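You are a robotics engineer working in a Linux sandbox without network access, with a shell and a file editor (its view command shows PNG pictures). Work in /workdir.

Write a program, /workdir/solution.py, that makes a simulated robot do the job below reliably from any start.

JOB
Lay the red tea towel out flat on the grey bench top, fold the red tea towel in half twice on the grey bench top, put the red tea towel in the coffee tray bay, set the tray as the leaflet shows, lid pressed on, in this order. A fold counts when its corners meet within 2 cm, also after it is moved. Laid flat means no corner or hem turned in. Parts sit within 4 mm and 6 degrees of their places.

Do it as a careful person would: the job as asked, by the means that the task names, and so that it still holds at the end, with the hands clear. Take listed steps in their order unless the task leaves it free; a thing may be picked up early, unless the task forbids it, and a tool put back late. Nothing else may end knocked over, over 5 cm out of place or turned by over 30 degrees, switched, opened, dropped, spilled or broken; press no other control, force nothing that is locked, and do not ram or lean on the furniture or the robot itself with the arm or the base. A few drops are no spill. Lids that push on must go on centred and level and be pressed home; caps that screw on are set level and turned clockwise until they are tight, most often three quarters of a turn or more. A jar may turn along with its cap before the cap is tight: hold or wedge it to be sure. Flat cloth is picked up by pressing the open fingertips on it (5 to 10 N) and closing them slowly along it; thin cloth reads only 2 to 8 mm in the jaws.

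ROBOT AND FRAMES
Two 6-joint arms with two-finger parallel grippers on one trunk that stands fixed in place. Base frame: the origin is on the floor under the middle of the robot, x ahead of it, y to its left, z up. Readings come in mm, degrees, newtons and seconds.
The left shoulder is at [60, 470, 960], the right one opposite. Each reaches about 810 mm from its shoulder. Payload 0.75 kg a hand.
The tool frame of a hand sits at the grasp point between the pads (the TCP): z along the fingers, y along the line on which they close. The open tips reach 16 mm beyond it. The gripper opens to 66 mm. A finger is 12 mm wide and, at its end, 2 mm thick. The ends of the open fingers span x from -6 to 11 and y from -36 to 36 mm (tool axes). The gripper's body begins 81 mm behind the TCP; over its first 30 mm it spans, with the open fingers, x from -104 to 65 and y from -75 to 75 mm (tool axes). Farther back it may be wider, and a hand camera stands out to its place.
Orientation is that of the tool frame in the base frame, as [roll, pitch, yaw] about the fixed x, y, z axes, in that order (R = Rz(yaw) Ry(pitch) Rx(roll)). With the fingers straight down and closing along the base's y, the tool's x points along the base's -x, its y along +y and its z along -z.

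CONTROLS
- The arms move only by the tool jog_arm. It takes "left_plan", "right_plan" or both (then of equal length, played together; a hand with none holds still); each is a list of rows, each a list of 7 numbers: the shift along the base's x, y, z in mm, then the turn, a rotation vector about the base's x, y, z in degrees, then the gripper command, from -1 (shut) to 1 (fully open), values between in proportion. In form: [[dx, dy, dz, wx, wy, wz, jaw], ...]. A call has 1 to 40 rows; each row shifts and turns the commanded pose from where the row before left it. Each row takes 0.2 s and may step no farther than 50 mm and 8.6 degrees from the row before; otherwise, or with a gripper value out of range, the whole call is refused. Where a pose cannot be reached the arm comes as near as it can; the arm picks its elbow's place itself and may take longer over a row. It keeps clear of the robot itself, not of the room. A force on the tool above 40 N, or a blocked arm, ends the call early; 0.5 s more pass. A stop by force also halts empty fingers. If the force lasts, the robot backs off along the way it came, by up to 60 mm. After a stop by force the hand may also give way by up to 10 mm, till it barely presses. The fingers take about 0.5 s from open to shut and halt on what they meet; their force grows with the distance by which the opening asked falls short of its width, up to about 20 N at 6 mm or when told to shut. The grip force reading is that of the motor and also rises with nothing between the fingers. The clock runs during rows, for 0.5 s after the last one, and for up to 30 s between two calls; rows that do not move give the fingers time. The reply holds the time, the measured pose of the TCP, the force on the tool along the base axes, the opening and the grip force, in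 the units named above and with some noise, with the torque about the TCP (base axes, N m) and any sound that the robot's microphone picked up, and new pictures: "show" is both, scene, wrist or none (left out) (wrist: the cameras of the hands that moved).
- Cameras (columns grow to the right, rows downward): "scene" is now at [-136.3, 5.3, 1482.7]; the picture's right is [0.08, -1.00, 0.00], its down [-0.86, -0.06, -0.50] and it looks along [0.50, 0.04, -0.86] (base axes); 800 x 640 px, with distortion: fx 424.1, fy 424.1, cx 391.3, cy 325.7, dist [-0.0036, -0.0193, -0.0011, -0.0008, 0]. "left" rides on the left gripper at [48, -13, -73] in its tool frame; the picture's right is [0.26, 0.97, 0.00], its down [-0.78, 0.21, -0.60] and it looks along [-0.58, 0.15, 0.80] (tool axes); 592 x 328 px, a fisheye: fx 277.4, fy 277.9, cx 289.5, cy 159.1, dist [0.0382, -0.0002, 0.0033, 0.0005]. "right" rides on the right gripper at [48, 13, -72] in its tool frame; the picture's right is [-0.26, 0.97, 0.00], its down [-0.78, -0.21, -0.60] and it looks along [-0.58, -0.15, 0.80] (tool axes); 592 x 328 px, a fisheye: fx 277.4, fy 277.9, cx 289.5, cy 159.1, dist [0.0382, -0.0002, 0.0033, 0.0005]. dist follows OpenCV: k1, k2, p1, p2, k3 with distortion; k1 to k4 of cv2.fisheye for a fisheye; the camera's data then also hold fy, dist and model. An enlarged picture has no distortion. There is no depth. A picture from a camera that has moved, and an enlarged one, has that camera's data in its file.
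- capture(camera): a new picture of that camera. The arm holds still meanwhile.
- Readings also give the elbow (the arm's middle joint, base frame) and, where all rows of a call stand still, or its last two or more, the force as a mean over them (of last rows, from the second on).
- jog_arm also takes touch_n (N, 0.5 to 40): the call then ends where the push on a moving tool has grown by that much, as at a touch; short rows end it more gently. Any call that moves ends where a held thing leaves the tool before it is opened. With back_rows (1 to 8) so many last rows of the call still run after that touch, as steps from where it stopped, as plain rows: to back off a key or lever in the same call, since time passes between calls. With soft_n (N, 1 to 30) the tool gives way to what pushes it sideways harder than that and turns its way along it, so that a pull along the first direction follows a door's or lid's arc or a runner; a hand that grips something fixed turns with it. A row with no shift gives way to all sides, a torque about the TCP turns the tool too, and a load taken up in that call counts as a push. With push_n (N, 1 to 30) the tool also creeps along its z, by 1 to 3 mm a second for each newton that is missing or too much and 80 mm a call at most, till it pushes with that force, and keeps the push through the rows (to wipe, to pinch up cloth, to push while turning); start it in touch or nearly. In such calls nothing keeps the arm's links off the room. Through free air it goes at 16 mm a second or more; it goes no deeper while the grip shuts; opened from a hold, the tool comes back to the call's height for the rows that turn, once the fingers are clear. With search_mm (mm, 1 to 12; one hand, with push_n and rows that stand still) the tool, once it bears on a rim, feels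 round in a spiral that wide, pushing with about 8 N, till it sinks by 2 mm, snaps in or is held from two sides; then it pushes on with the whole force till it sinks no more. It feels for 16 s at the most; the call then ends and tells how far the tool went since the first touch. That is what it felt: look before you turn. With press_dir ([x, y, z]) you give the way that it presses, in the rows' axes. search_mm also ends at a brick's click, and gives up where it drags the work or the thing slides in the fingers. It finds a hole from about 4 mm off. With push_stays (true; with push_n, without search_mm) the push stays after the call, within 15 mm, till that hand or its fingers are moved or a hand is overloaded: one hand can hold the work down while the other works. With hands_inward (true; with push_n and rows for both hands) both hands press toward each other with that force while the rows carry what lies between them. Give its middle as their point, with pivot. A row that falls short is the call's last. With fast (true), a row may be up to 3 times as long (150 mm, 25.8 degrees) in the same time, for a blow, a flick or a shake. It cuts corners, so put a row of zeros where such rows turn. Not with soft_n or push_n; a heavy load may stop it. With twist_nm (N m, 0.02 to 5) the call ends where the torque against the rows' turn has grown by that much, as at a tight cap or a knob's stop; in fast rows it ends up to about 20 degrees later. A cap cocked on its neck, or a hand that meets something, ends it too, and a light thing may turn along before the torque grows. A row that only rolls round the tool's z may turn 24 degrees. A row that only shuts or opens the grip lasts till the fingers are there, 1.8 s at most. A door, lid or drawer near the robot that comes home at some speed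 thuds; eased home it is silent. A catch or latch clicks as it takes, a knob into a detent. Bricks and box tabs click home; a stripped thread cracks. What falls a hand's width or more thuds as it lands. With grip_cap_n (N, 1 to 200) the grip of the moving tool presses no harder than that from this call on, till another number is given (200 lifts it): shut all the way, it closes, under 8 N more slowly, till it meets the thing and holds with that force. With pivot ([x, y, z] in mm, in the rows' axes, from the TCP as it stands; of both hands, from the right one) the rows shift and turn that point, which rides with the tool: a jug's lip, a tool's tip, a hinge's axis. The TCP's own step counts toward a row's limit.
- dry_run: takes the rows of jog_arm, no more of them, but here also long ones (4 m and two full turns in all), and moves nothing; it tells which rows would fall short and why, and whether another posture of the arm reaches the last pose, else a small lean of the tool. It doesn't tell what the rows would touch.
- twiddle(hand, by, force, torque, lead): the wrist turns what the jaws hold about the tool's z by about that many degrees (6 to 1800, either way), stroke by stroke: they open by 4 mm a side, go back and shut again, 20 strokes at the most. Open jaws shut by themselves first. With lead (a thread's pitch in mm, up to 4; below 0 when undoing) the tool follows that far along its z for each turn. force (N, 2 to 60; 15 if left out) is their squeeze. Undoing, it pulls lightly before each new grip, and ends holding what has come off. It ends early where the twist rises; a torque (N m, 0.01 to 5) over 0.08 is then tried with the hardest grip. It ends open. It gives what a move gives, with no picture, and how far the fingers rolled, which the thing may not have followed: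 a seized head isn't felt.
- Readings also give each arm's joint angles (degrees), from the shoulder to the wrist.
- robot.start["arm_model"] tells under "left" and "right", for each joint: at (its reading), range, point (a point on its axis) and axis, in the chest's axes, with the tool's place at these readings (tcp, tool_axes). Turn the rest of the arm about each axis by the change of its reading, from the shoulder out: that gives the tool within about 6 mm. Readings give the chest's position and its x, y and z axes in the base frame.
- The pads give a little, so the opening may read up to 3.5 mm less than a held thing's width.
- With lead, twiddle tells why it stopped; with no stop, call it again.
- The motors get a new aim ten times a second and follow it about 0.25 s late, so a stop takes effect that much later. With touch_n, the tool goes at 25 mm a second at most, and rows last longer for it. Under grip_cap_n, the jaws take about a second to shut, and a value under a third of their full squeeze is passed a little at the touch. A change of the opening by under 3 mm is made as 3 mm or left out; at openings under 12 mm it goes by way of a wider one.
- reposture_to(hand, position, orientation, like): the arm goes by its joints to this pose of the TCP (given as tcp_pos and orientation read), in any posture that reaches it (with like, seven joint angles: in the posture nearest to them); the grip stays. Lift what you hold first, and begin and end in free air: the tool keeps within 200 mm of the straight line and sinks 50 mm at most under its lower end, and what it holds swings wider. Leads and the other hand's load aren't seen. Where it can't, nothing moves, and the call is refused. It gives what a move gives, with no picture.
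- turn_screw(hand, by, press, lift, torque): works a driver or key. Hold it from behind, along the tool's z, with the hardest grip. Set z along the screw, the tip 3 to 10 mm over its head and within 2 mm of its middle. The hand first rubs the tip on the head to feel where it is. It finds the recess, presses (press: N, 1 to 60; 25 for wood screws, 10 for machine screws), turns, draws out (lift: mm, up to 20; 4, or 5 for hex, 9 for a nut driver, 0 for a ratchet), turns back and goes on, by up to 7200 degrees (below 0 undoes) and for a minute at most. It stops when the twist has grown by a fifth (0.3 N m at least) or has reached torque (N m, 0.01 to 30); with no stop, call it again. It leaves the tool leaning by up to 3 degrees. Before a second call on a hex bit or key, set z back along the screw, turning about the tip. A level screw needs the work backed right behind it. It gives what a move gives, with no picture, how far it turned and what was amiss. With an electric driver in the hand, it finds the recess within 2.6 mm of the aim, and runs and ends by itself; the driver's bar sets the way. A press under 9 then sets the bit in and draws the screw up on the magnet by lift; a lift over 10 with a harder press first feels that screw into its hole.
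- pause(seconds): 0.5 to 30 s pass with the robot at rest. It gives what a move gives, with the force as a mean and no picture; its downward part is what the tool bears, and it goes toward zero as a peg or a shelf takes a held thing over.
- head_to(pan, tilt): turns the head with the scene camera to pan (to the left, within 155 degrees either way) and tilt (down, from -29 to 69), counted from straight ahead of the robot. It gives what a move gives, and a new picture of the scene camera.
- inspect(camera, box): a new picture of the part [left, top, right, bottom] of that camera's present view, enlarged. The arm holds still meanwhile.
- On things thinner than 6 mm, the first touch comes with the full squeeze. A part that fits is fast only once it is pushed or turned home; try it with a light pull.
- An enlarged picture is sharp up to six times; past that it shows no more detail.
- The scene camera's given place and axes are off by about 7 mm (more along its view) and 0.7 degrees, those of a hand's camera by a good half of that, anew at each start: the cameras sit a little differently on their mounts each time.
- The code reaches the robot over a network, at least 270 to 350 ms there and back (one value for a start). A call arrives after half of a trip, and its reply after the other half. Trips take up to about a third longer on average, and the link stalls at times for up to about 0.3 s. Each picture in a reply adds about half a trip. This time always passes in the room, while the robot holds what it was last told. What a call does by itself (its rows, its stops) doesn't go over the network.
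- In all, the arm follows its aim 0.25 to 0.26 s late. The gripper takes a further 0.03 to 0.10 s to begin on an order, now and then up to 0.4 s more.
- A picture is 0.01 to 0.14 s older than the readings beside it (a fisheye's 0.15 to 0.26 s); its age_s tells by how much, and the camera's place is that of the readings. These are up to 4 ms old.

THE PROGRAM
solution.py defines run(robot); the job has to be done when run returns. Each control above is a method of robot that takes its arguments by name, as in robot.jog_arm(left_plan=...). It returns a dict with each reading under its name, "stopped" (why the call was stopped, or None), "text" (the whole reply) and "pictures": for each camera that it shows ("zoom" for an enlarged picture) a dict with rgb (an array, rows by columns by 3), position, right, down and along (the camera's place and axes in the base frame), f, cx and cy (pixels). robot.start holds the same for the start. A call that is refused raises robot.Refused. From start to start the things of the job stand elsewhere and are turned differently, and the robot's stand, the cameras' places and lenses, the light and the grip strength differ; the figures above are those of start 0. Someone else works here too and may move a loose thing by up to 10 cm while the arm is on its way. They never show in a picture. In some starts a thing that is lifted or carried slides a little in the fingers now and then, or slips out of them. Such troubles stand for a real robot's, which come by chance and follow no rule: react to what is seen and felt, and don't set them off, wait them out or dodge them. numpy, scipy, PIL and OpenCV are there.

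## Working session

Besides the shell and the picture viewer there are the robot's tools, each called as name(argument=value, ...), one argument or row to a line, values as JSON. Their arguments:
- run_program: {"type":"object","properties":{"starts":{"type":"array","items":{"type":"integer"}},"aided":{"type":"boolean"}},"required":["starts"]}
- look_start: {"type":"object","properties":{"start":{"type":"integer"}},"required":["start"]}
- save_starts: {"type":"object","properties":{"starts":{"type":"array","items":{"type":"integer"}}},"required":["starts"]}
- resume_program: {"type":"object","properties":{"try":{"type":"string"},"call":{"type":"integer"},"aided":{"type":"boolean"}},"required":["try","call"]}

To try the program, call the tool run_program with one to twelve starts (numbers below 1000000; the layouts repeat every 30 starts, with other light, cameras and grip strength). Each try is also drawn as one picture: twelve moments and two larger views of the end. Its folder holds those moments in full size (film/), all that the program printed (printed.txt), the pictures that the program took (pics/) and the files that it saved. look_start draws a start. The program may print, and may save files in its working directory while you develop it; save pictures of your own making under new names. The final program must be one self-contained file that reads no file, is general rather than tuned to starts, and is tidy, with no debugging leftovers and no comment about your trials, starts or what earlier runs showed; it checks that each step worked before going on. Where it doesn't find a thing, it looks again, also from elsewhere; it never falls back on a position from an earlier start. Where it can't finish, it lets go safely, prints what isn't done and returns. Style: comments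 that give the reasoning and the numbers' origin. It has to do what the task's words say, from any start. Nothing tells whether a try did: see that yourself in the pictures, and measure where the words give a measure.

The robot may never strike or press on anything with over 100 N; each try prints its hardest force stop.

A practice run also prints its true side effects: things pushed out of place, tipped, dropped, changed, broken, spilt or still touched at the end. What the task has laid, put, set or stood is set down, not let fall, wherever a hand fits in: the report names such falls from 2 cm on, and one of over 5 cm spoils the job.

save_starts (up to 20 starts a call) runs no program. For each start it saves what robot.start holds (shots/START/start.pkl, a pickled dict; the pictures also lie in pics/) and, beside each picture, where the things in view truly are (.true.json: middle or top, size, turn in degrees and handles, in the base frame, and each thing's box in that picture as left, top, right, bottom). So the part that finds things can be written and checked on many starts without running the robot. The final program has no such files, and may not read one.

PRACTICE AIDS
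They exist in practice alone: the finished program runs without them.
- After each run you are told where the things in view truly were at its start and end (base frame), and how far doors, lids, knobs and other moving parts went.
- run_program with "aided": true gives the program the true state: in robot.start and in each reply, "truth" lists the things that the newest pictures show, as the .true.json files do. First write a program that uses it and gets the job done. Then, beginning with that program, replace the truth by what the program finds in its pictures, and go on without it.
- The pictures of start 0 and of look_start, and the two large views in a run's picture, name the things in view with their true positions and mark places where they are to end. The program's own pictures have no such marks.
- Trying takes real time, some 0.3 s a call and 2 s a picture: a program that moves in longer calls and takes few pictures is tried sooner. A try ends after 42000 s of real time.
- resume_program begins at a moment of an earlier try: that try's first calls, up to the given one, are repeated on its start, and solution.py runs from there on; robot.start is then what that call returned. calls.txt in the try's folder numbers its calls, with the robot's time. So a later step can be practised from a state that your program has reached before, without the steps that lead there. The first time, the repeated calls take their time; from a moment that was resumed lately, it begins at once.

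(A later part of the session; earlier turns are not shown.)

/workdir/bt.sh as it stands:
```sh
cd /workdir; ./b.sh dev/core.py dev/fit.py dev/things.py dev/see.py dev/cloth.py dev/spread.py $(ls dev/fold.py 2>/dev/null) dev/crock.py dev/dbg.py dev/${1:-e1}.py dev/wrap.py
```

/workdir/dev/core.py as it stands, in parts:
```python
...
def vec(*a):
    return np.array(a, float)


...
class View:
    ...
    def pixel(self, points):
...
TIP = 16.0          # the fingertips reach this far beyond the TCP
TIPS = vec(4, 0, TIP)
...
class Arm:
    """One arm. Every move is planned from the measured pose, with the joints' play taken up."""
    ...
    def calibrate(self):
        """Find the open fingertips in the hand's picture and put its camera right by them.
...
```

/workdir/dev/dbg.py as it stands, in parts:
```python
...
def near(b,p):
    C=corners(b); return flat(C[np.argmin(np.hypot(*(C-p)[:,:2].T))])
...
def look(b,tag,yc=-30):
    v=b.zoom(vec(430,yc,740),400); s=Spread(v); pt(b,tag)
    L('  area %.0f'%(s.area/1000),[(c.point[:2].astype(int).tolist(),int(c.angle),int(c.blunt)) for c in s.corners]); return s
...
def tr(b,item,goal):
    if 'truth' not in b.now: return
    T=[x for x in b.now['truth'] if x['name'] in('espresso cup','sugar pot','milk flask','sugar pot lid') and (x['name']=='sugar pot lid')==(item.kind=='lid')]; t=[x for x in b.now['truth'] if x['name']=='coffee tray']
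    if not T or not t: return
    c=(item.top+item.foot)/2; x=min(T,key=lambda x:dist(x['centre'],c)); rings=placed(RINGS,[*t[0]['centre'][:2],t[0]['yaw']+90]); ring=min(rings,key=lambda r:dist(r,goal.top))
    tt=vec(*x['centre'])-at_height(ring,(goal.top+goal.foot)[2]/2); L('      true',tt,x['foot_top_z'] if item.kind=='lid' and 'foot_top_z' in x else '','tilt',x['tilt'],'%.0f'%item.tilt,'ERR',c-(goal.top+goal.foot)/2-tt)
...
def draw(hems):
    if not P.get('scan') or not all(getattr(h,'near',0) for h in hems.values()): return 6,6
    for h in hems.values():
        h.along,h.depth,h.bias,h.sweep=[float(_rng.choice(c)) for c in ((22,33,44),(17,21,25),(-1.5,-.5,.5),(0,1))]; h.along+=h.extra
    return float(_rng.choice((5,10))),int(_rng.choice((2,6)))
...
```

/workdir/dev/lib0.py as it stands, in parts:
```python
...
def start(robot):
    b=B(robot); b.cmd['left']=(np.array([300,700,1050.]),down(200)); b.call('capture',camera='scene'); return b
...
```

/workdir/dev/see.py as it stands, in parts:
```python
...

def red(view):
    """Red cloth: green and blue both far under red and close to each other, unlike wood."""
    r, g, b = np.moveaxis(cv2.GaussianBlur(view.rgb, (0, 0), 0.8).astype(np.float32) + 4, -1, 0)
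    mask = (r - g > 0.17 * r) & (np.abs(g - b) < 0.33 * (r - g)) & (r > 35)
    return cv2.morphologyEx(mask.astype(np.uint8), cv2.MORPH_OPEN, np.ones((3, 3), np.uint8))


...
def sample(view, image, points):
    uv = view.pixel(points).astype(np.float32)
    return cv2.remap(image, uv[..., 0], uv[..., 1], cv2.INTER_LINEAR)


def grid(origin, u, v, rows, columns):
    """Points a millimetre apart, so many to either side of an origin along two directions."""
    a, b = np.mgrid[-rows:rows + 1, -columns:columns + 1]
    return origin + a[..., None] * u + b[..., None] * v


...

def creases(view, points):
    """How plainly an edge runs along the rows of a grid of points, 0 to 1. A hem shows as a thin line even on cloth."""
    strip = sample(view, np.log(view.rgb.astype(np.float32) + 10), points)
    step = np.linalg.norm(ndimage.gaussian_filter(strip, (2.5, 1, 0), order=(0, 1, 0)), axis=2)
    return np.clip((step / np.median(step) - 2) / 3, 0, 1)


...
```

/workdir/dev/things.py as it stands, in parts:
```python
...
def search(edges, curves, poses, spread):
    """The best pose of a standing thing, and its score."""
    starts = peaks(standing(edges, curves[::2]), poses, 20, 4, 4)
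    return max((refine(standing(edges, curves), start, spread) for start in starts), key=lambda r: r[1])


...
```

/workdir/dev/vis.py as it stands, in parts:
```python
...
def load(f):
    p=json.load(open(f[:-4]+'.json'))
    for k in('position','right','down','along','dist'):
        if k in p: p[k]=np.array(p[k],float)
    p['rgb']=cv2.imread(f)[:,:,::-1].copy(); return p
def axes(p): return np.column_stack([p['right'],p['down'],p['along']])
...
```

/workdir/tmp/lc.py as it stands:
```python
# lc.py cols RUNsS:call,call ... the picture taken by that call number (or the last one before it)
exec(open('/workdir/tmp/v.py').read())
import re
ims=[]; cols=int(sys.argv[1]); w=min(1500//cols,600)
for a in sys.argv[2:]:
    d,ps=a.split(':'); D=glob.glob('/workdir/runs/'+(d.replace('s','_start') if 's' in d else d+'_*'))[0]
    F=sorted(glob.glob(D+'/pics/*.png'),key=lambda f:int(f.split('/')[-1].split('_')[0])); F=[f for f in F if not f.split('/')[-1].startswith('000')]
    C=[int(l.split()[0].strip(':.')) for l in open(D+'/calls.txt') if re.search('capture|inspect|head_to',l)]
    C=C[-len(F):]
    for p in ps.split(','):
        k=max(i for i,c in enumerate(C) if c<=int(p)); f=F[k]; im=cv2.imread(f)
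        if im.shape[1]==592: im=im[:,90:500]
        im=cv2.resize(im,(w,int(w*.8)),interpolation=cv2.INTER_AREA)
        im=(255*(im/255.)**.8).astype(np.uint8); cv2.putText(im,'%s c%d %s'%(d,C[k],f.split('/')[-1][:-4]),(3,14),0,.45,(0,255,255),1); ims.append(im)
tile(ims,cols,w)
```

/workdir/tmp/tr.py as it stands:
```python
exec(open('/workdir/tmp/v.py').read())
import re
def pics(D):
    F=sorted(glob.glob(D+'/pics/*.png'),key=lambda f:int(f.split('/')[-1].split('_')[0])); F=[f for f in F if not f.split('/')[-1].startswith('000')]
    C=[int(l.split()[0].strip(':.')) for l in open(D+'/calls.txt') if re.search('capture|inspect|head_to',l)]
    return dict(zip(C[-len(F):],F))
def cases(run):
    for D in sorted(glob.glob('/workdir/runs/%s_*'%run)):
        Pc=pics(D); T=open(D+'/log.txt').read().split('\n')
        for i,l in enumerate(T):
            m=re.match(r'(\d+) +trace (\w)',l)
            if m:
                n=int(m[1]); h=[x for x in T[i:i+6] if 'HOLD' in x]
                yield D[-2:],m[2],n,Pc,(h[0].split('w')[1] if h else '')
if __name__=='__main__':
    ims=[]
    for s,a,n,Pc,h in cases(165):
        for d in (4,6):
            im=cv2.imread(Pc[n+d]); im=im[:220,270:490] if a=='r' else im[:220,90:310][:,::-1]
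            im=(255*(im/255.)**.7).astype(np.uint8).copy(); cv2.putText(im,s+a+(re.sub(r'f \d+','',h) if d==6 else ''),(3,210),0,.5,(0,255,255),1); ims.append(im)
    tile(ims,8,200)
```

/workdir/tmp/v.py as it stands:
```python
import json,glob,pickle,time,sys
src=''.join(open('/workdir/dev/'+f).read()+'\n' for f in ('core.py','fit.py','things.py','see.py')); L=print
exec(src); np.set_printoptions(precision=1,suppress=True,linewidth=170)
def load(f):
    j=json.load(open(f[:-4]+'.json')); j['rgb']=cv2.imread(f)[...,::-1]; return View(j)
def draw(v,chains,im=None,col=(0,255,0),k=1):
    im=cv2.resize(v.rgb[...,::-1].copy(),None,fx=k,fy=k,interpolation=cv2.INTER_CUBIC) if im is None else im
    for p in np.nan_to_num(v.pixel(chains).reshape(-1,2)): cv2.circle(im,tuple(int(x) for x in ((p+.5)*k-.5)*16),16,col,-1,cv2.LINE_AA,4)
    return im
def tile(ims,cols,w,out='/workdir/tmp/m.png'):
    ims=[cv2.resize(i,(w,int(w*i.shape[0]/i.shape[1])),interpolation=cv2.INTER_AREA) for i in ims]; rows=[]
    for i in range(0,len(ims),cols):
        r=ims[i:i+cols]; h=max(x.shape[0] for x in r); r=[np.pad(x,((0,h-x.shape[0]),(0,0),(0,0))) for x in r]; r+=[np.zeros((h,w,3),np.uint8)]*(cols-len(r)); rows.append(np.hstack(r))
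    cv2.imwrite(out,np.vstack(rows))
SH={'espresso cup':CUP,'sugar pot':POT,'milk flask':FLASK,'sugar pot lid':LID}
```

View /workdir/tmp/m.png

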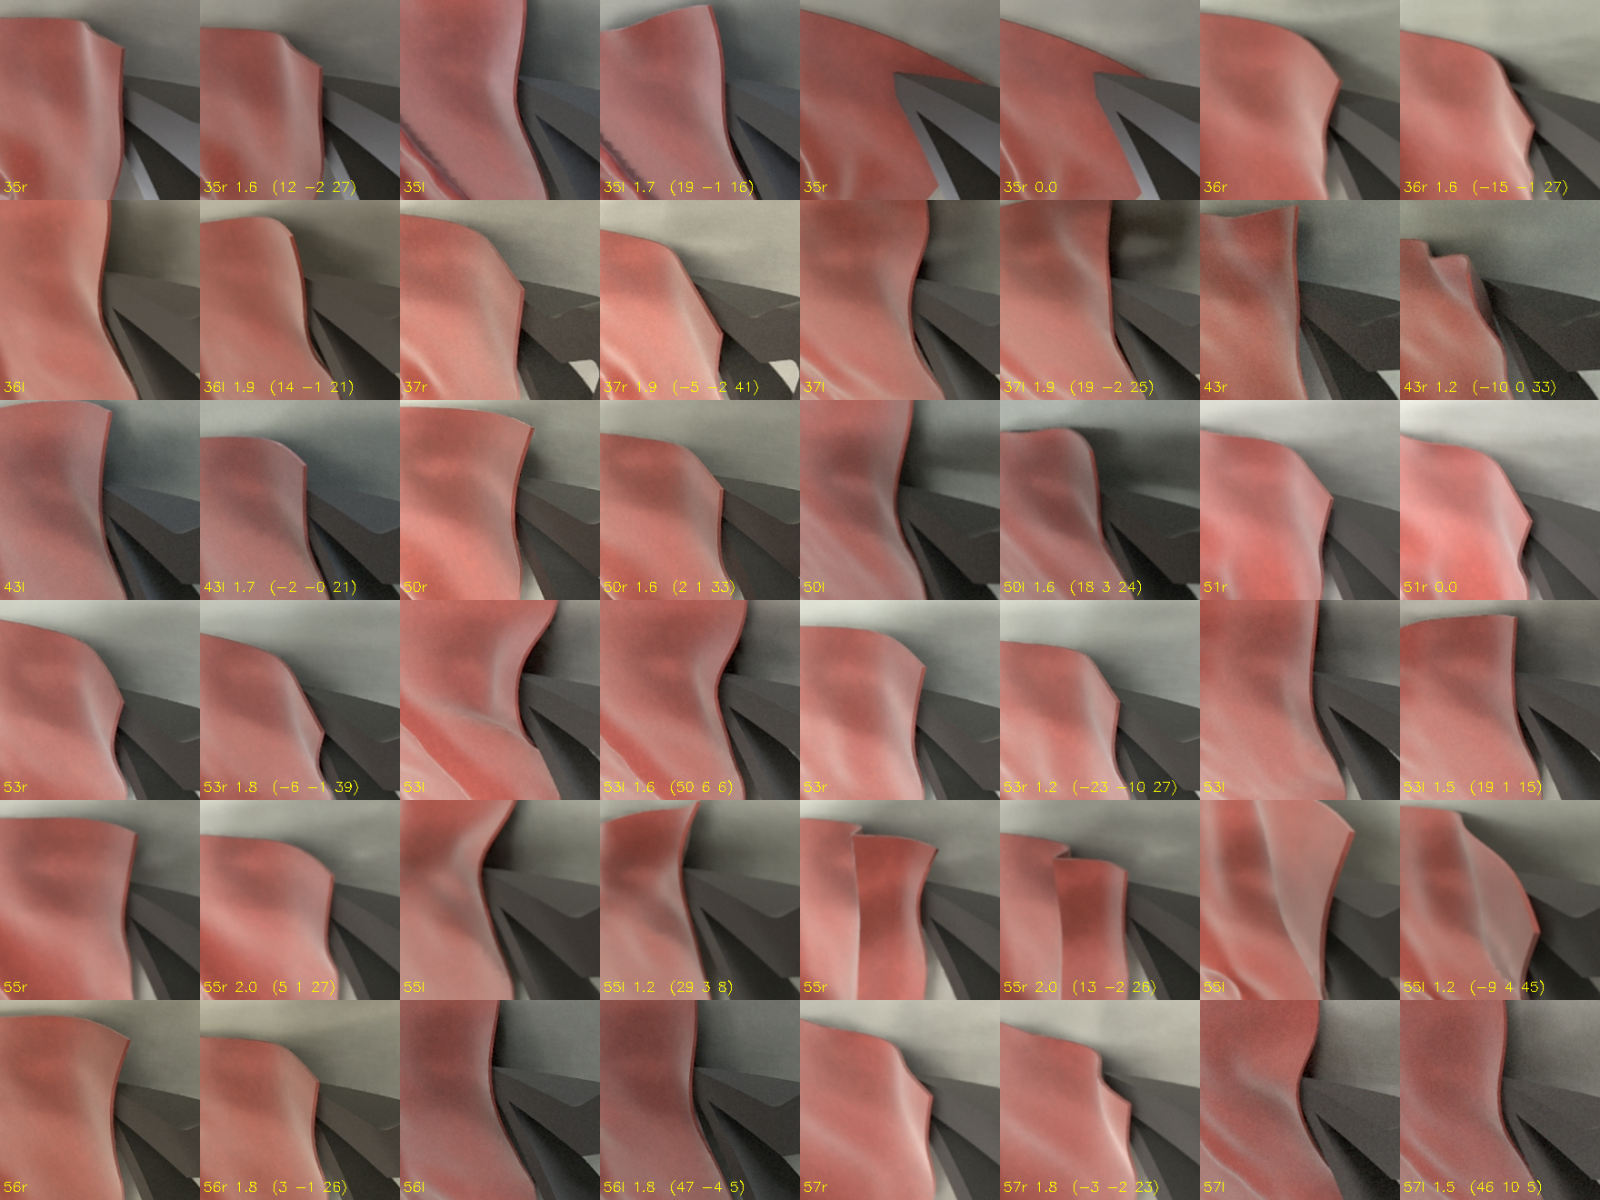

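```bash
cd /workdir; cat > tmp/tr2.py <<'E'
__name__='x'; exec(open('/workdir/tmp/tr.py').read())
S=pickle.load(open('/workdir/shots/0/start.pkl','rb')) if glob.glob('/workdir/shots/0/start.pkl') else None
def mount(n):
    R=Rotation.from_euler('xyz',S[n+'_orientation'],degrees=True).as_matrix(); q=S['pictures'][n]
    return dict(position=(np.array(q['position'])-S[n+'_tcp_pos'])@R,**{k:np.array(q[k])@R for k in('right','down','along')})
class FB:
    def __init__(s,n): s.n=n; s.now={n+'_tcp_pos':[0,0,0],n+'_orientation':[0,0,0],n+'_gripper_width':65.9}
    def call(s,*a,**k):
        j=json.load(open(s.f[:-4]+'.json')); j['rgb']=cv2.imread(s.f)[...,::-1]; j.update(mount(s.n)); return {'pictures':{s.n:j}}
def in_jaws(arm,view,lower):
    face=lower*(arm.width/2-FACE)
    z=np.arange(TIP,-40,-1.0); pts=np.stack([np.full_like(z,6),np.full_like(z,face),z],-1)[None]
    depth=int(np.argmax((2*sample(view,red(view).astype(np.float32),arm.p+pts@arm.R.T)[0]-1).cumsum()))
    g=grid(vec(25,face,TIP-np.clip(depth,12,30)),vec(1,0,0),vec(0,lower,0),30,14)
    seen=sample(view,red(view).astype(np.float32),arm.p+g@arm.R.T)>.5
    c=g[seen]; c=c[np.argmax(c@(1,1.2*lower,0))]
    return c,depth,pts
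ims=[]
for s,a,n,Pc,h in cases(165):
    name={'l':'left','r':'right'}[a]; b=FB(name); arm=Arm(b,name); b.f=Pc[n-12]; ok=arm.calibrate(); b.now[name+'_gripper_width']=64; o=[]
    for d in (4,6):
        b.f=Pc[n+d]; v=arm.look()
        for FACE in (2,1,1.5):
            c,depth,pts=in_jaws(arm,v,-arm.side)
            if d==6: o.append(depth)
        o+=['x%.0f y%.0f d%d|'%(c[0],abs(c[1]),depth)]
        im=draw(v,pts[:,::3]); im=draw(v,c[None],im,(255,255,0)); im=im[:220,270:490] if a=='r' else im[:220,90:310][:,::-1]
        ims.append(im.copy())
    print(s,a,ok,*o,h)
tile(ims,8,200)
E
python3 tmp/tr2.py
```

```text
35 r True x26 y34 d39| 40 37 39 x22 y34 d39|  1.6 f 29 (12 -2 27)
35 l True x37 y36 d15| 24 21 22 x37 y30 d22|  1.7 f 29 (19 -1 16)
35 r True x17 y44 d18| 30 11 15 x12 y44 d15|  0.0 f 20
36 r True x30 y30 d31| 34 32 34 x31 y24 d34|  1.6 f 30 (-15 -1 27)
36 l True x36 y36 d22| 29 26 28 x30 y28 d28|  1.9 f 30 (14 -1 21)
37 r True x33 y30 d52| 54 52 53 x30 y26 d53|  1.9 f 33 (-5 -2 41)
37 l True x40 y38 d26| 29 26 27 x41 y32 d27|  1.9 f 33 (19 -2 25)
43 r True x41 y34 d30| 1 0 0 x24 y26 d0|  1.2 f 32 (-10 0 33)
43 l True x38 y36 d28| 34 30 32 x28 y30 d32|  1.7 f 33 (-2 -0 21)
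50 r True x32 y38 d33| 39 36 37 x28 y26 d37|  1.6 f 33 (2 1 33)
50 l True x43 y40 d21| 26 22 23 x34 y30 d23|  1.6 f 33 (18 3 24)
51 r True x33 y26 d33| 34 33 34 x33 y24 d34|  0.0 f 24
53 r True x32 y28 d34| 40 38 39 x31 y24 d39|  1.8 f 33 (-6 -1 39)
53 l True x37 y44 d19| 21 17 20 x38 y42 d20|  1.6 f 33 (50 6 6)
53 r True x29 y34 d35| 37 34 35 x31 y26 d35|  1.2 f 33 (-23 -10 27)
53 l True x38 y36 d14| 19 17 18 x34 y32 d18|  1.5 f 33 (19 1 15)
55 r True x32 y36 d24| 29 27 28 x22 y32 d28|  2.0 f 33 (5 1 27)
55 l True x33 y42 d20| 26 18 21 x34 y38 d21|  1.2 f 33 (29 3 8)
55 r True x27 y36 d22| 28 25 26 x22 y32 d26|  2.0 f 33 (13 -2 26)
55 l True x32 y42 d52| 54 51 52 x34 y26 d52|  1.2 f 32 (-9 4 45)
56 r True x26 y44 d0| 0 0 0 x25 y30 d0|  1.8 f 26 (3 -1 26)
56 l True x35 y36 d14| 14 10 12 x35 y36 d12|  1.8 f 26 (47 -4 5)
57 r True x30 y24 d32| 34 31 32 x27 y24 d32|  1.8 f 33 (-3 -2 23)
57 l True x38 y40 d14| 17 14 16 x39 y36 d16|  1.5 f 33 (46 10 5)
```

View /workdir/tmp/m.png

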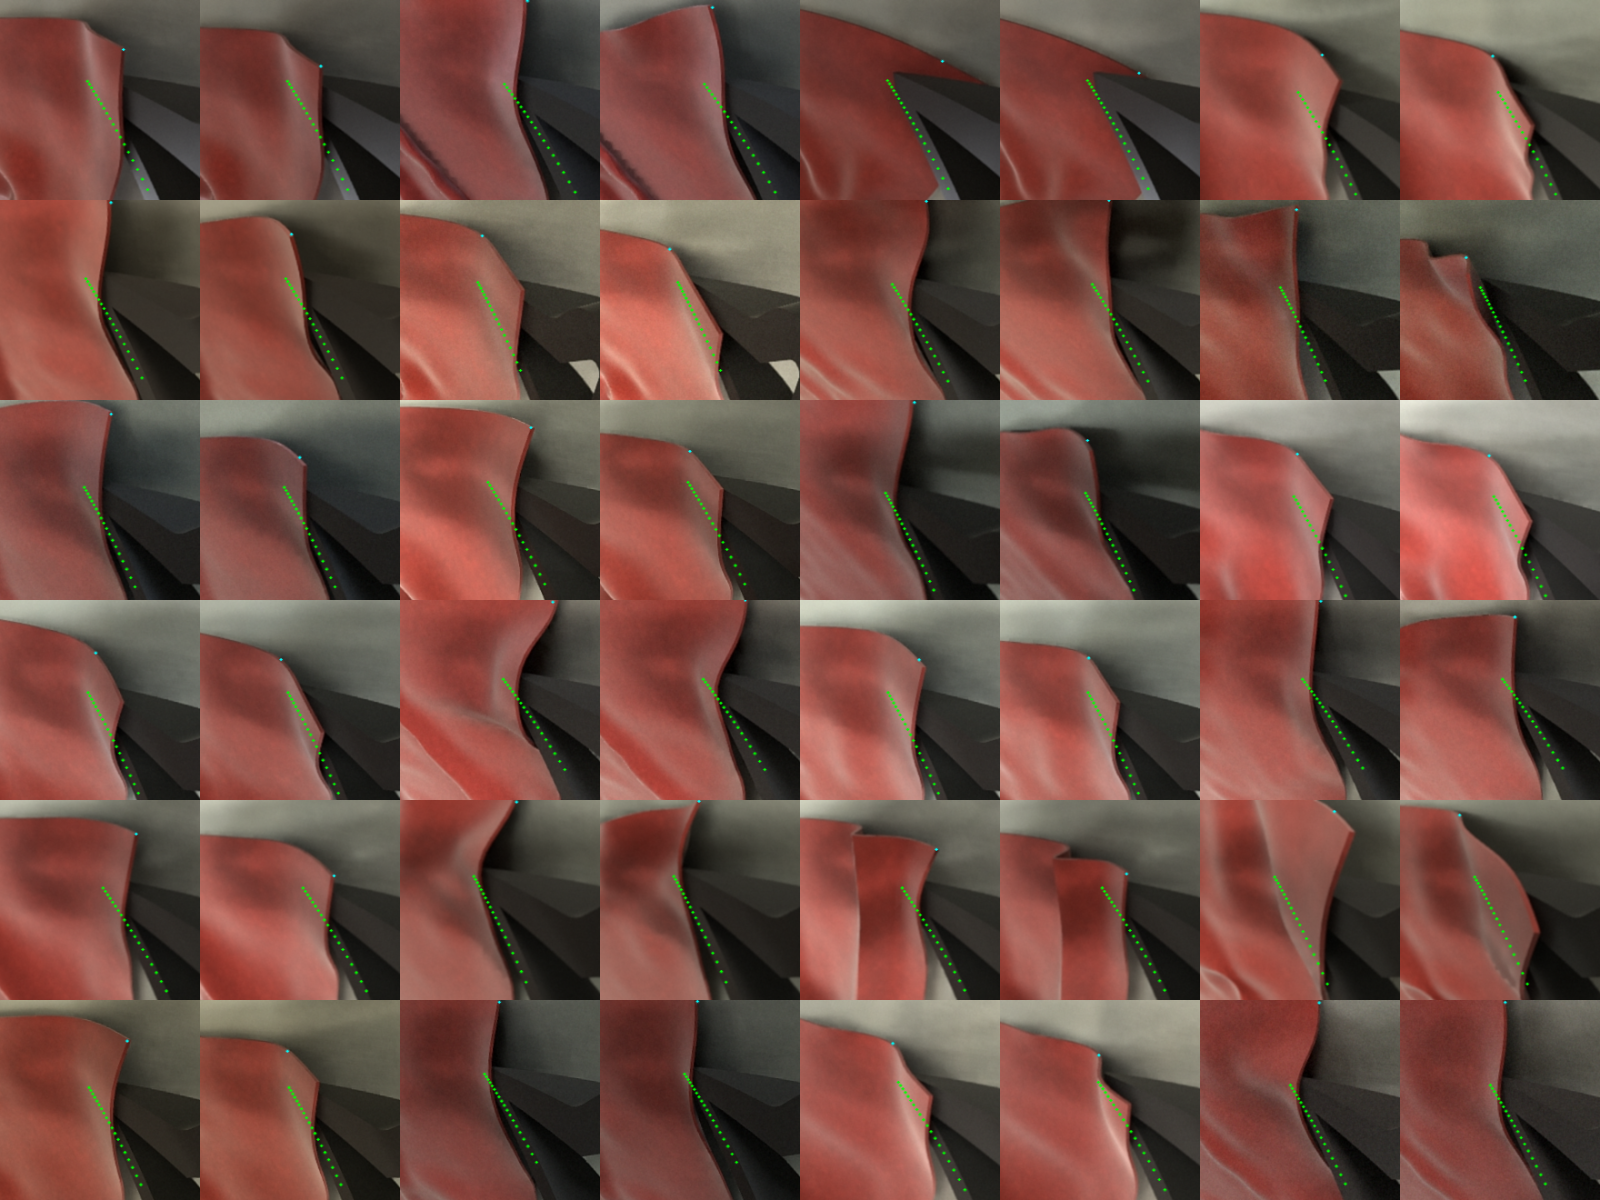

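```bash
cd /workdir; cat > tmp/tr3.py <<'E'
exec(open('/workdir/tmp/tr2.py').read().split('def in_jaws')[0])
ims=[]
for s,a,n,Pc,h in cases(165):
    name={'l':'left','r':'right'}[a]; b=FB(name); arm=Arm(b,name); b.f=Pc[n-12]; ok=arm.calibrate()
    k=min(c for c in Pc if c>n+6); b.f=Pc[k]; v=arm.look()
    m=re.search(r'\((\S+) (\S+) (\S+)\)',h); im=v.rgb[...,::-1].copy()
    if m:
        c=np.array([float(x) for x in m.groups()])*(1,arm.side,-1)+TIPS; im=draw(v,c[None],im,(255,255,0))
    im=im[:220,180:400]; im=im[:,::-1] if a=='l' else im
    im=(255*(im/255.)**.7).astype(np.uint8).copy(); cv2.putText(im,s+a+re.sub(r'f \d+','',h),(3,210),0,.5,(0,255,255),1); ims.append(im)
tile(ims,6,250)
E
python3 tmp/tr3.py
```

```text
(no output)
```

View /workdir/tmp/m.png

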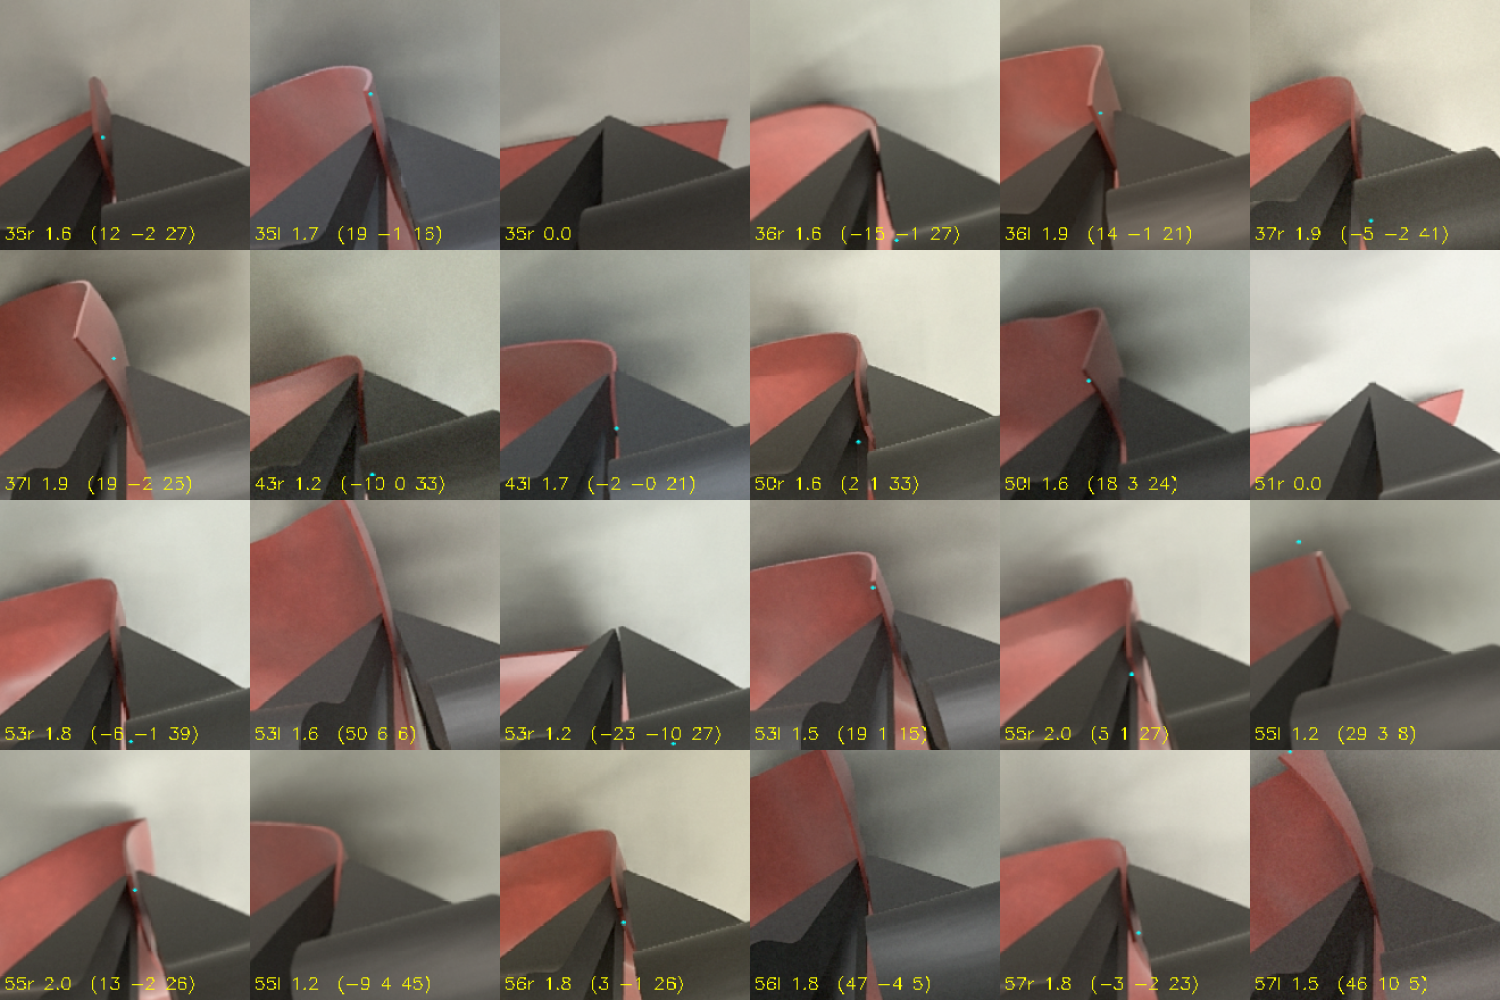

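```bash
cd /workdir; cat > tmp/tr4.py <<'E'
exec(open('/workdir/tmp/tr2.py').read().split('def in_jaws')[0])
ims=[]
for s,a,n,Pc,h in cases(165):
    im=cv2.imread(Pc[n+4])[...,::-1].astype(float)+4; im=im[:,::-1] if a=='l' else im
    c=im[90:130,290:330].reshape(-1,3); q=(c[:,1]-c[:,2])/(c[:,0]-c[:,1]); w=im[0:25,440:490].reshape(-1,3).mean(0)
    print(s,a,c.mean(0),'q %.2f %.2f'%tuple(np.percentile(q,(50,95))),'s %.2f'%np.percentile((c[:,0]-c[:,1])/c[:,0],5),w)
    if s+a in('56r','43r','53l'):
        for k in (n-12,n+6): v=load(Pc[k]); ims+=[v.rgb[...,::-1].copy(),v.rgb[...,::-1]*(1-red(v))[...,None]]
tile(ims[:12],4,375)
E
python3 tmp/tr4.py
```

```text
35 r [137.1  75.5  68.2] q 0.12 0.14 s 0.42 [96.2 93.4 84.7]
35 l [134.1  75.9  72.2] q 0.07 0.09 s 0.40 [76.  78.  74.6]
35 r [119.   59.8  53.3] q 0.11 0.13 s 0.46 [95.2 92.3 83.1]
36 r [142.3  72.9  63.7] q 0.13 0.15 s 0.44 [126.6 127.1 111.9]
36 l [155.1  80.7  67.6] q 0.18 0.19 s 0.44 [90.8 86.  71.3]
37 r [167.7  87.9  74.3] q 0.17 0.20 s 0.44 [140.1 135.8 115.6]
37 l [150.5  82.4  71. ] q 0.16 0.19 s 0.42 [61.3 57.4 48.7]
43 r [128.   66.1  54.9] q 0.18 0.25 s 0.39 [ 97.8 101.3  89.8]
43 l [123.4  69.8  64.1] q 0.11 0.14 s 0.41 [113.  117.3 107. ]
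50 r [148.1  74.4  63.8] q 0.14 0.17 s 0.46 [126.  125.4 109.1]
50 l [125.9  68.3  62.3] q 0.11 0.14 s 0.41 [109.4 113.7 105. ]
51 r [169.6  89.5  82.7] q 0.09 0.10 s 0.44 [152.4 151.9 141.3]
53 r [132.6  67.9  60.5] q 0.11 0.14 s 0.46 [128.7 130.9 119. ]
53 l [172.6  96.7  87.5] q 0.12 0.17 s 0.36 [105.   83.7  75.9]
53 r [148.4  75.8  67.6] q 0.11 0.14 s 0.43 [140.  142.4 129.7]
53 l [168.6  92.5  83.3] q 0.12 0.15 s 0.38 [86.5 84.4 75.7]
55 r [137.1  71.4  63.8] q 0.11 0.14 s 0.40 [107.5 107.2  95.7]
55 l [134.8  76.8  68. ] q 0.15 0.18 s 0.38 [119.2 118.8 104.4]
55 r [163.8  90.8  81.9] q 0.12 0.14 s 0.40 [123.7 123.3 110.3]
55 l [145.3  83.1  73.7] q 0.15 0.19 s 0.35 [90.2 88.9 77.5]
56 r [131.5  65.1  52.6] q 0.19 0.22 s 0.45 [105.6 102.6  85. ]
56 l [103.7  55.1  49.4] q 0.12 0.16 s 0.44 [85.6 87.7 79.7]
57 r [162.9  83.5  74.9] q 0.11 0.13 s 0.46 [173.1 170.  151.2]
57 l [128.   67.7  61.7] q 0.10 0.15 s 0.41 [119.5 116.8 106.2]
```

View /workdir/tmp/m.png

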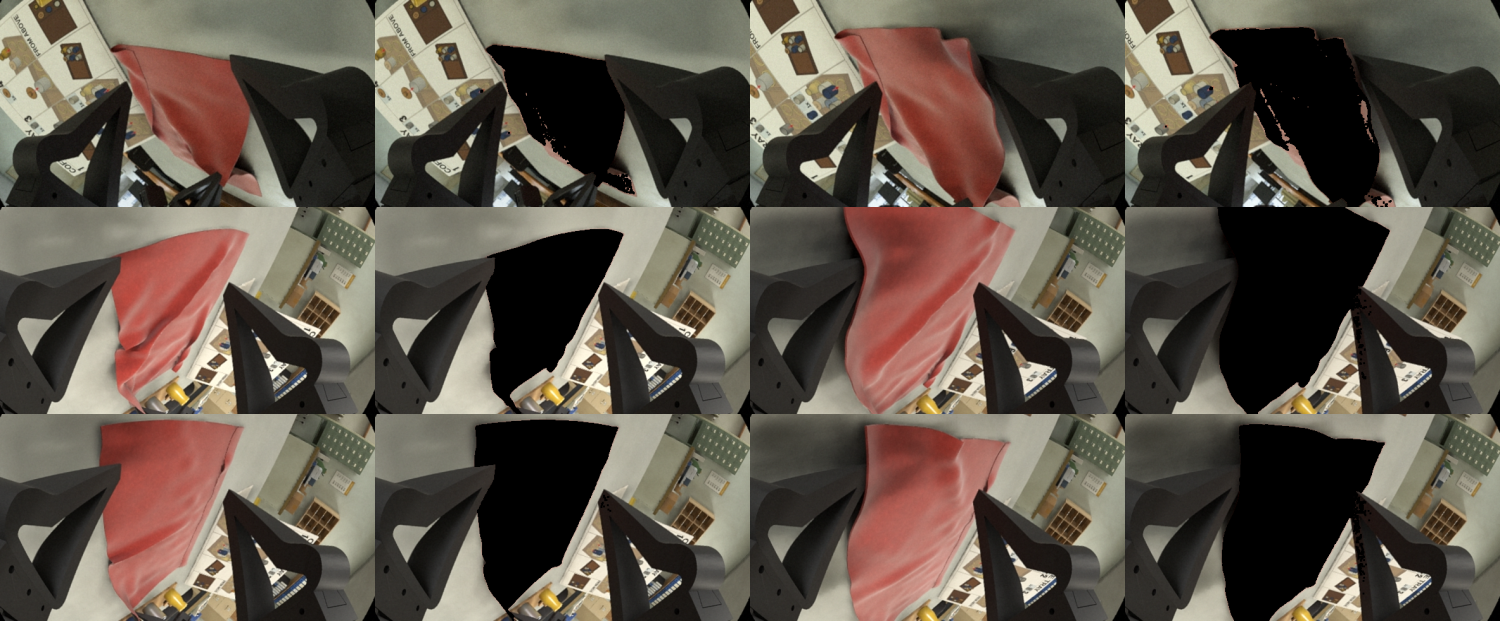

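```bash
cd /workdir; for s in 55 56 50 36; do echo "## $s"; awk '/HELD 1/{p=1} p' runs/165_start$s/log.txt | cut -c1-130 | sed -E 's/ +/ /g'; done; python3 tmp/lc.py 4 165s55:345,352,358,361,367 165s56:184,194,214,220
```

```text
## 55
345 HELD 1
 end 0.75 [481. 15.9] 2 guess off [-30.4 10.9]
 aim [7.8 6.3] [3.9 2.1]
 lean [-28. -3.1] [-23.7 5.8]
353 | l s61 z63 B142 | r s62 z62 B145 T [490. 488. 408. 429.] [ 4. 1. 83. 103.]
 aim [ 4. -0.9] [-1. -1.]
 aim [ 0. -1.] [0. 0.]
 lean [-28.5 -2.6] [-21.9 7. ]
361 low t=650 487,218,4 493,-167,1 471,-175,46 487,191,64 top 64 open 0.44 GAP 51.0 66.0
 piece [419.7 16.8] 91 397 x 134 fill 0.954
367 FOLD1 t=659 487,218,4 493,-167,1 449,-173,9 410,210,6 top 20 open 0.44 GAP 45.0 77.0
367 UV (385 -1 4) (0 0 1) (-5 44 9) (378 76 6) top 20 MAX 393
## 56
184 HELD 1
 end 0.81 [476.4 -13.2] -1 guess off [-23.6 20.4]
 aim [12.9 -4.2] [ -7.2 -12.9]
 lean [-26.2 -4.3] [-28.9 3. ]
192 | l s64 z62 B155 | r s65 z60 B156 T [490. 464. 391. 423.] [ 5. 1. 79. 57.]
194 | l s58 z61 B155 | r s57 z58 B156 T [490. 464. 398. 428.] [ 5. 1. 77. 56.]
196 | l s52 z61 B154 | r s51 z59 B156 T [490. 464. 404. 434.] [ 5. 1. 77. 55.]
198 | l s44 z60 B146 | r s46 z58 B156 T [490. 464. 410. 441.] [ 5. 1. 77. 54.]
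200 | r s39 z57 B156 T [490. 464. 416. 441.] [ 5. 1. 76. 54.]
202 | r s34 z58 B155 T [490. 464. 422. 442.] [ 5. 1. 77. 54.]
204 | r s28 z57 B155 T [490. 464. 428. 442.] [ 5. 1. 76. 53.]
206 | r s23 z58 B154 T [490. 464. 433. 442.] [ 5. 1. 77. 53.]
 aim [0.1 6. ] [-0.9 3. ]
 aim [0.1 4. ] [-1. 0.]
 lean [-21.8 -7.6] [-30.5 1.4]
214 low t=436 494,175,4 461,-214,1 461,-197,44 473,202,21 top 44 open 0.48 GAP 38.0 46.0
 piece [441.6 49.6] 88 422 x 162 fill 0.860
220 FOLD1 t=447 522,210,4 455,-179,1 522,-121,2 492,246,16 top 21 open 0.52 GAP 48.0 89.0
220 UV (391 -57 4) (0 0 1) (60 -65 2) (426 -26 16) top 21 MAX 427
## 50
207 HELD 1
 end 0.76 [463. 10.6] -1 guess off [-37. 0.6]
 aim [17.2 10.7] [15.9 -7.3]
 lean [-30.5 -1.5] [-28.4 3.6]
215 | l s63 z59 B155 | r s62 z63 B145 T [482. 481. 408. 408.] [ 1. 1. 91. 75.]
217 | l s57 z60 B155 T [482. 481. 408. 414.] [ 1. 1. 91. 75.]
219 | l s51 z59 B147 T [482. 481. 408. 420.] [ 1. 1. 91. 74.]
 aim [ 2. -1.] [1. 2.]
 aim [1. 1.] [0. 2.]
 lean [-28.5 -2.4] [-26.7 4.6]
227 low t=454 486,209,1 478,-176,1 464,-176,53 460,220,41 top 53 open 0.50 GAP 49.0 54.0
 piece [396.3 12.3] 90 399 x 150 fill 0.948
233 FOLD1 t=464 486,208,1 478,-176,1 484,-179,5 483,211,2 top 16 open 0.50 GAP 4.0 8.0
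233 UV (0 0 1) (-384 11 1) (-387 5 5) (3 3 2) top 16 MAX 390
## 36
243 HELD 1
 end 0.77 [486.1 4.6] 1 guess off [-13.9 -4.2]
 aim [-2.3 16. ] [-5.1 5.9]
 lean [-26.5 -4.6] [-23.8 6. ]
251 | l s61 z60 B163 | r s62 z62 B164 T [484. 476. 411. 405.] [ 2. 13. 77. 89.]
253 | l s55 z59 B164 | r s55 z62 B163 T [484. 476. 416. 411.] [ 2. 13. 77. 89.]
255 | l s49 z60 B162 | r s49 z62 B151 T [484. 476. 421. 417.] [ 2. 13. 77. 89.]
257 | l s43 z58 B156 T [484. 477. 428. 417.] [ 2. 13. 76. 89.]
259 | l s37 z59 B149 T [484. 477. 433. 418.] [ 2. 13. 76. 89.]
 aim [2. 0.] [1. 0.]
 aim [ 1. -1.] [1. 1.]
 lean [-28.5 -2.7] [-24.3 5.7]
267 low t=548 486,-180,1 475,200,13 467,212,42 458,-158,51 top 51 open 0.51 GAP 32.0 61.0
 piece [415.2 5.7] 90 398 x 155 fill 0.948
273 FOLD1 t=558 487,-180,1 475,200,13 479,211,18 488,-175,3 top 18 open 0.51 GAP 5.0 13.0
273 UV (0 0 1) (380 9 13) (391 5 18) (5 -1 3) top 18 MAX 391
```

View /workdir/tmp/m.png

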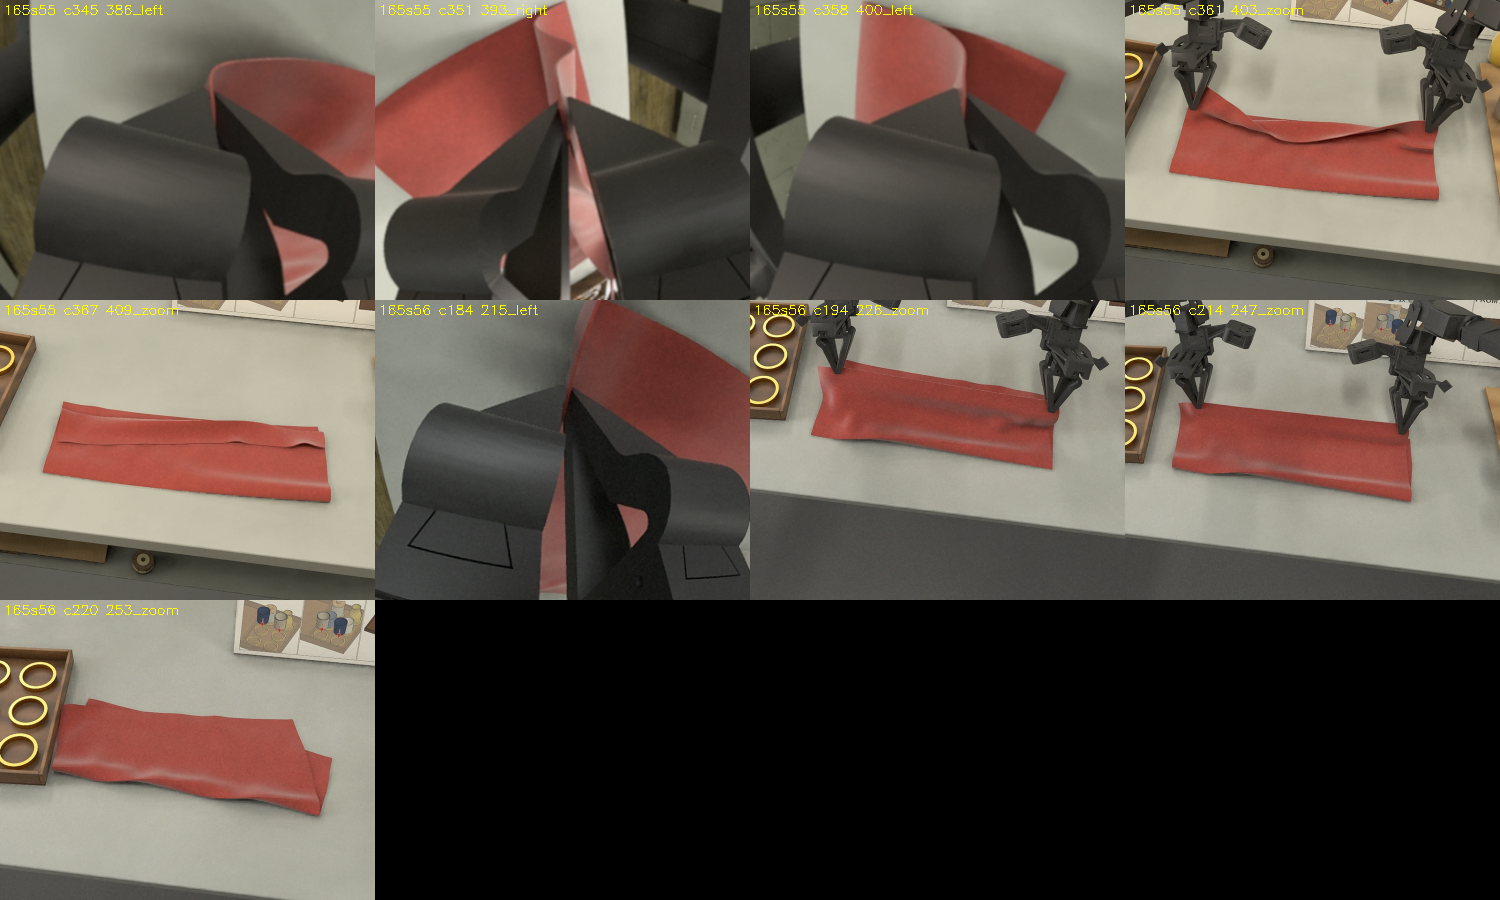

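```bash
cd /workdir; python3 - <<'E'
import re
s=open('dev/see.py').read()
s=s.replace('''def red(view):
    """Red cloth: green and blue both far under red and close to each other, unlike wood."""''','''def red(view, tint=0.33):
    """Red cloth: green and blue both far under red and close to each other, unlike wood."""''').replace("< 0.33 * (r - g))","< tint * (r - g))")
s=s.replace('''def creases(view''','''def covered(arm, view, points):
    """Whether the hand's camera shows cloth at points given in tool axes. Its sheen counts too; no wood is that near."""
    return sample(view, red(view, 0.7).astype(np.float32), arm.p + points @ arm.R.T) > 0.5


def run_length(flags):
    """How many flags are set from the start on, passing over stray ones."""
    return int(np.argmax(np.append(0, np.where(flags, 1, -1).cumsum())))


def on_finger(arm):
    """How far up the lower finger the cloth lies, and how far its corner stands out toward the camera (40: out of sight)."""
    view, lower = arm.look(), vec(0, -np.sign(arm.R[2, 1]), 0)
    tip = TIPS + arm.width / 2 * lower
    depth = run_length(covered(arm, view, grid(tip + 0.5 * lower + vec(2, 0, -25), lower, vec(0, 0, -1), 0, 25))[0])
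    plane = grid(tip + vec(30, 0, -np.clip(depth, 12, 30)), vec(1, 0, 0), lower, 24, 14)
    corner = max(plane[covered(arm, view, plane)], key=lambda p: p[0] + 1.7 * p @ lower, default=tip)
    return depth, corner[0] - tip[0] if view.pixel(arm.p + arm.R @ corner)[1] > 7 else 40


def overhang(arm):
    """How far the side hem stands out beyond the shut fingertips, toward the camera."""
    return run_length(covered(arm, arm.look(), grid(TIPS + vec(27, 0, 5), vec(1, 0, 0), vec(0, 1, 0), 20, 7)).any(1)) + 7


def creases(view''')
open('dev/see.py','w').write(s)
E
cat > tmp/tr5.py <<'E'
exec(open('/workdir/tmp/tr2.py').read().split('def in_jaws')[0])
for s,a,n,Pc,h in cases(165):
    name={'l':'left','r':'right'}[a]; b=FB(name); arm=Arm(b,name); b.f=Pc[n-12]; ok=arm.calibrate(); b.now[name+'_gripper_width']=64; o=[]
    b.now[name+'_orientation']=[1e-3*arm.side,0,0]
    for d in (0,2,4,6):
        b.f=Pc[n+d]; o.append('d%d x%d|'%on_finger(arm))
    b.f=Pc[min(c for c in Pc if c>n+6)]
    print(s,a,*o,'over',overhang(arm),h)
E
python3 tmp/tr5.py
```

```text
35 r d41 x40| d33 x40| d34 x23| d33 x17| over 16  1.6 f 29 (12 -2 27)
35 l d30 x40| d51 x40| d9 x40| d18 x32| over 23  1.7 f 29 (19 -1 16)
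35 r d0 x40| d0 x40| d5 x11| d5 x6| over 7  0.0 f 20
36 r d0 x40| d15 x40| d27 x17| d31 x25| over 13  1.6 f 30 (-15 -1 27)
36 l d19 x40| d44 x40| d16 x40| d21 x25| over 27  1.9 f 30 (14 -1 21)
37 r d21 x40| d24 x40| d46 x26| d49 x26| over 20  1.9 f 33 (-5 -2 41)
37 l d51 x40| d51 x40| d20 x40| d22 x40| over 35  1.9 f 33 (19 -2 25)
43 r d10 x40| d16 x40| d24 x36| d0 x20| over 11  1.2 f 32 (-10 0 33)
43 l d9 x40| d45 x40| d19 x33| d25 x20| over 17  1.7 f 33 (-2 -0 21)
50 r d19 x40| d23 x40| d28 x27| d33 x13| over 17  1.6 f 33 (2 1 33)
50 l d51 x40| d36 x40| d11 x40| d16 x28| over 30  1.6 f 33 (18 3 24)
51 r d17 x40| d33 x29| d30 x16| d31 x27| over 7  0.0 f 24
53 r d0 x40| d2 x40| d30 x26| d36 x25| over 22  1.8 f 33 (-6 -1 39)
53 l d51 x40| d51 x40| d14 x40| d14 x40| over 43  1.6 f 33 (50 6 6)
53 r d8 x40| d26 x40| d30 x23| d31 x25| over 7  1.2 f 33 (-23 -10 27)
53 l d25 x40| d47 x40| d9 x40| d13 x29| over 27  1.5 f 33 (19 1 15)
55 r d8 x40| d6 x40| d21 x27| d24 x18| over 19  2.0 f 33 (5 1 27)
55 l d0 x40| d50 x40| d6 x40| d9 x40| over 24  1.2 f 33 (29 3 8)
55 r d0 x40| d11 x40| d16 x21| d22 x17| over 21  2.0 f 33 (13 -2 26)
55 l d0 x40| d10 x40| d47 x24| d50 x15| over 18  1.2 f 32 (-9 4 45)
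56 r d30 x40| d25 x40| d27 x27| d28 x16| over 20  1.8 f 26 (3 -1 26)
56 l d27 x40| d7 x40| d6 x40| d6 x40| over 41  1.8 f 26 (47 -4 5)
57 r d16 x40| d24 x40| d28 x24| d28 x23| over 15  1.8 f 33 (-3 -2 23)
57 l d25 x40| d31 x40| d7 x40| d10 x40| over 45  1.5 f 33 (46 10 5)
```

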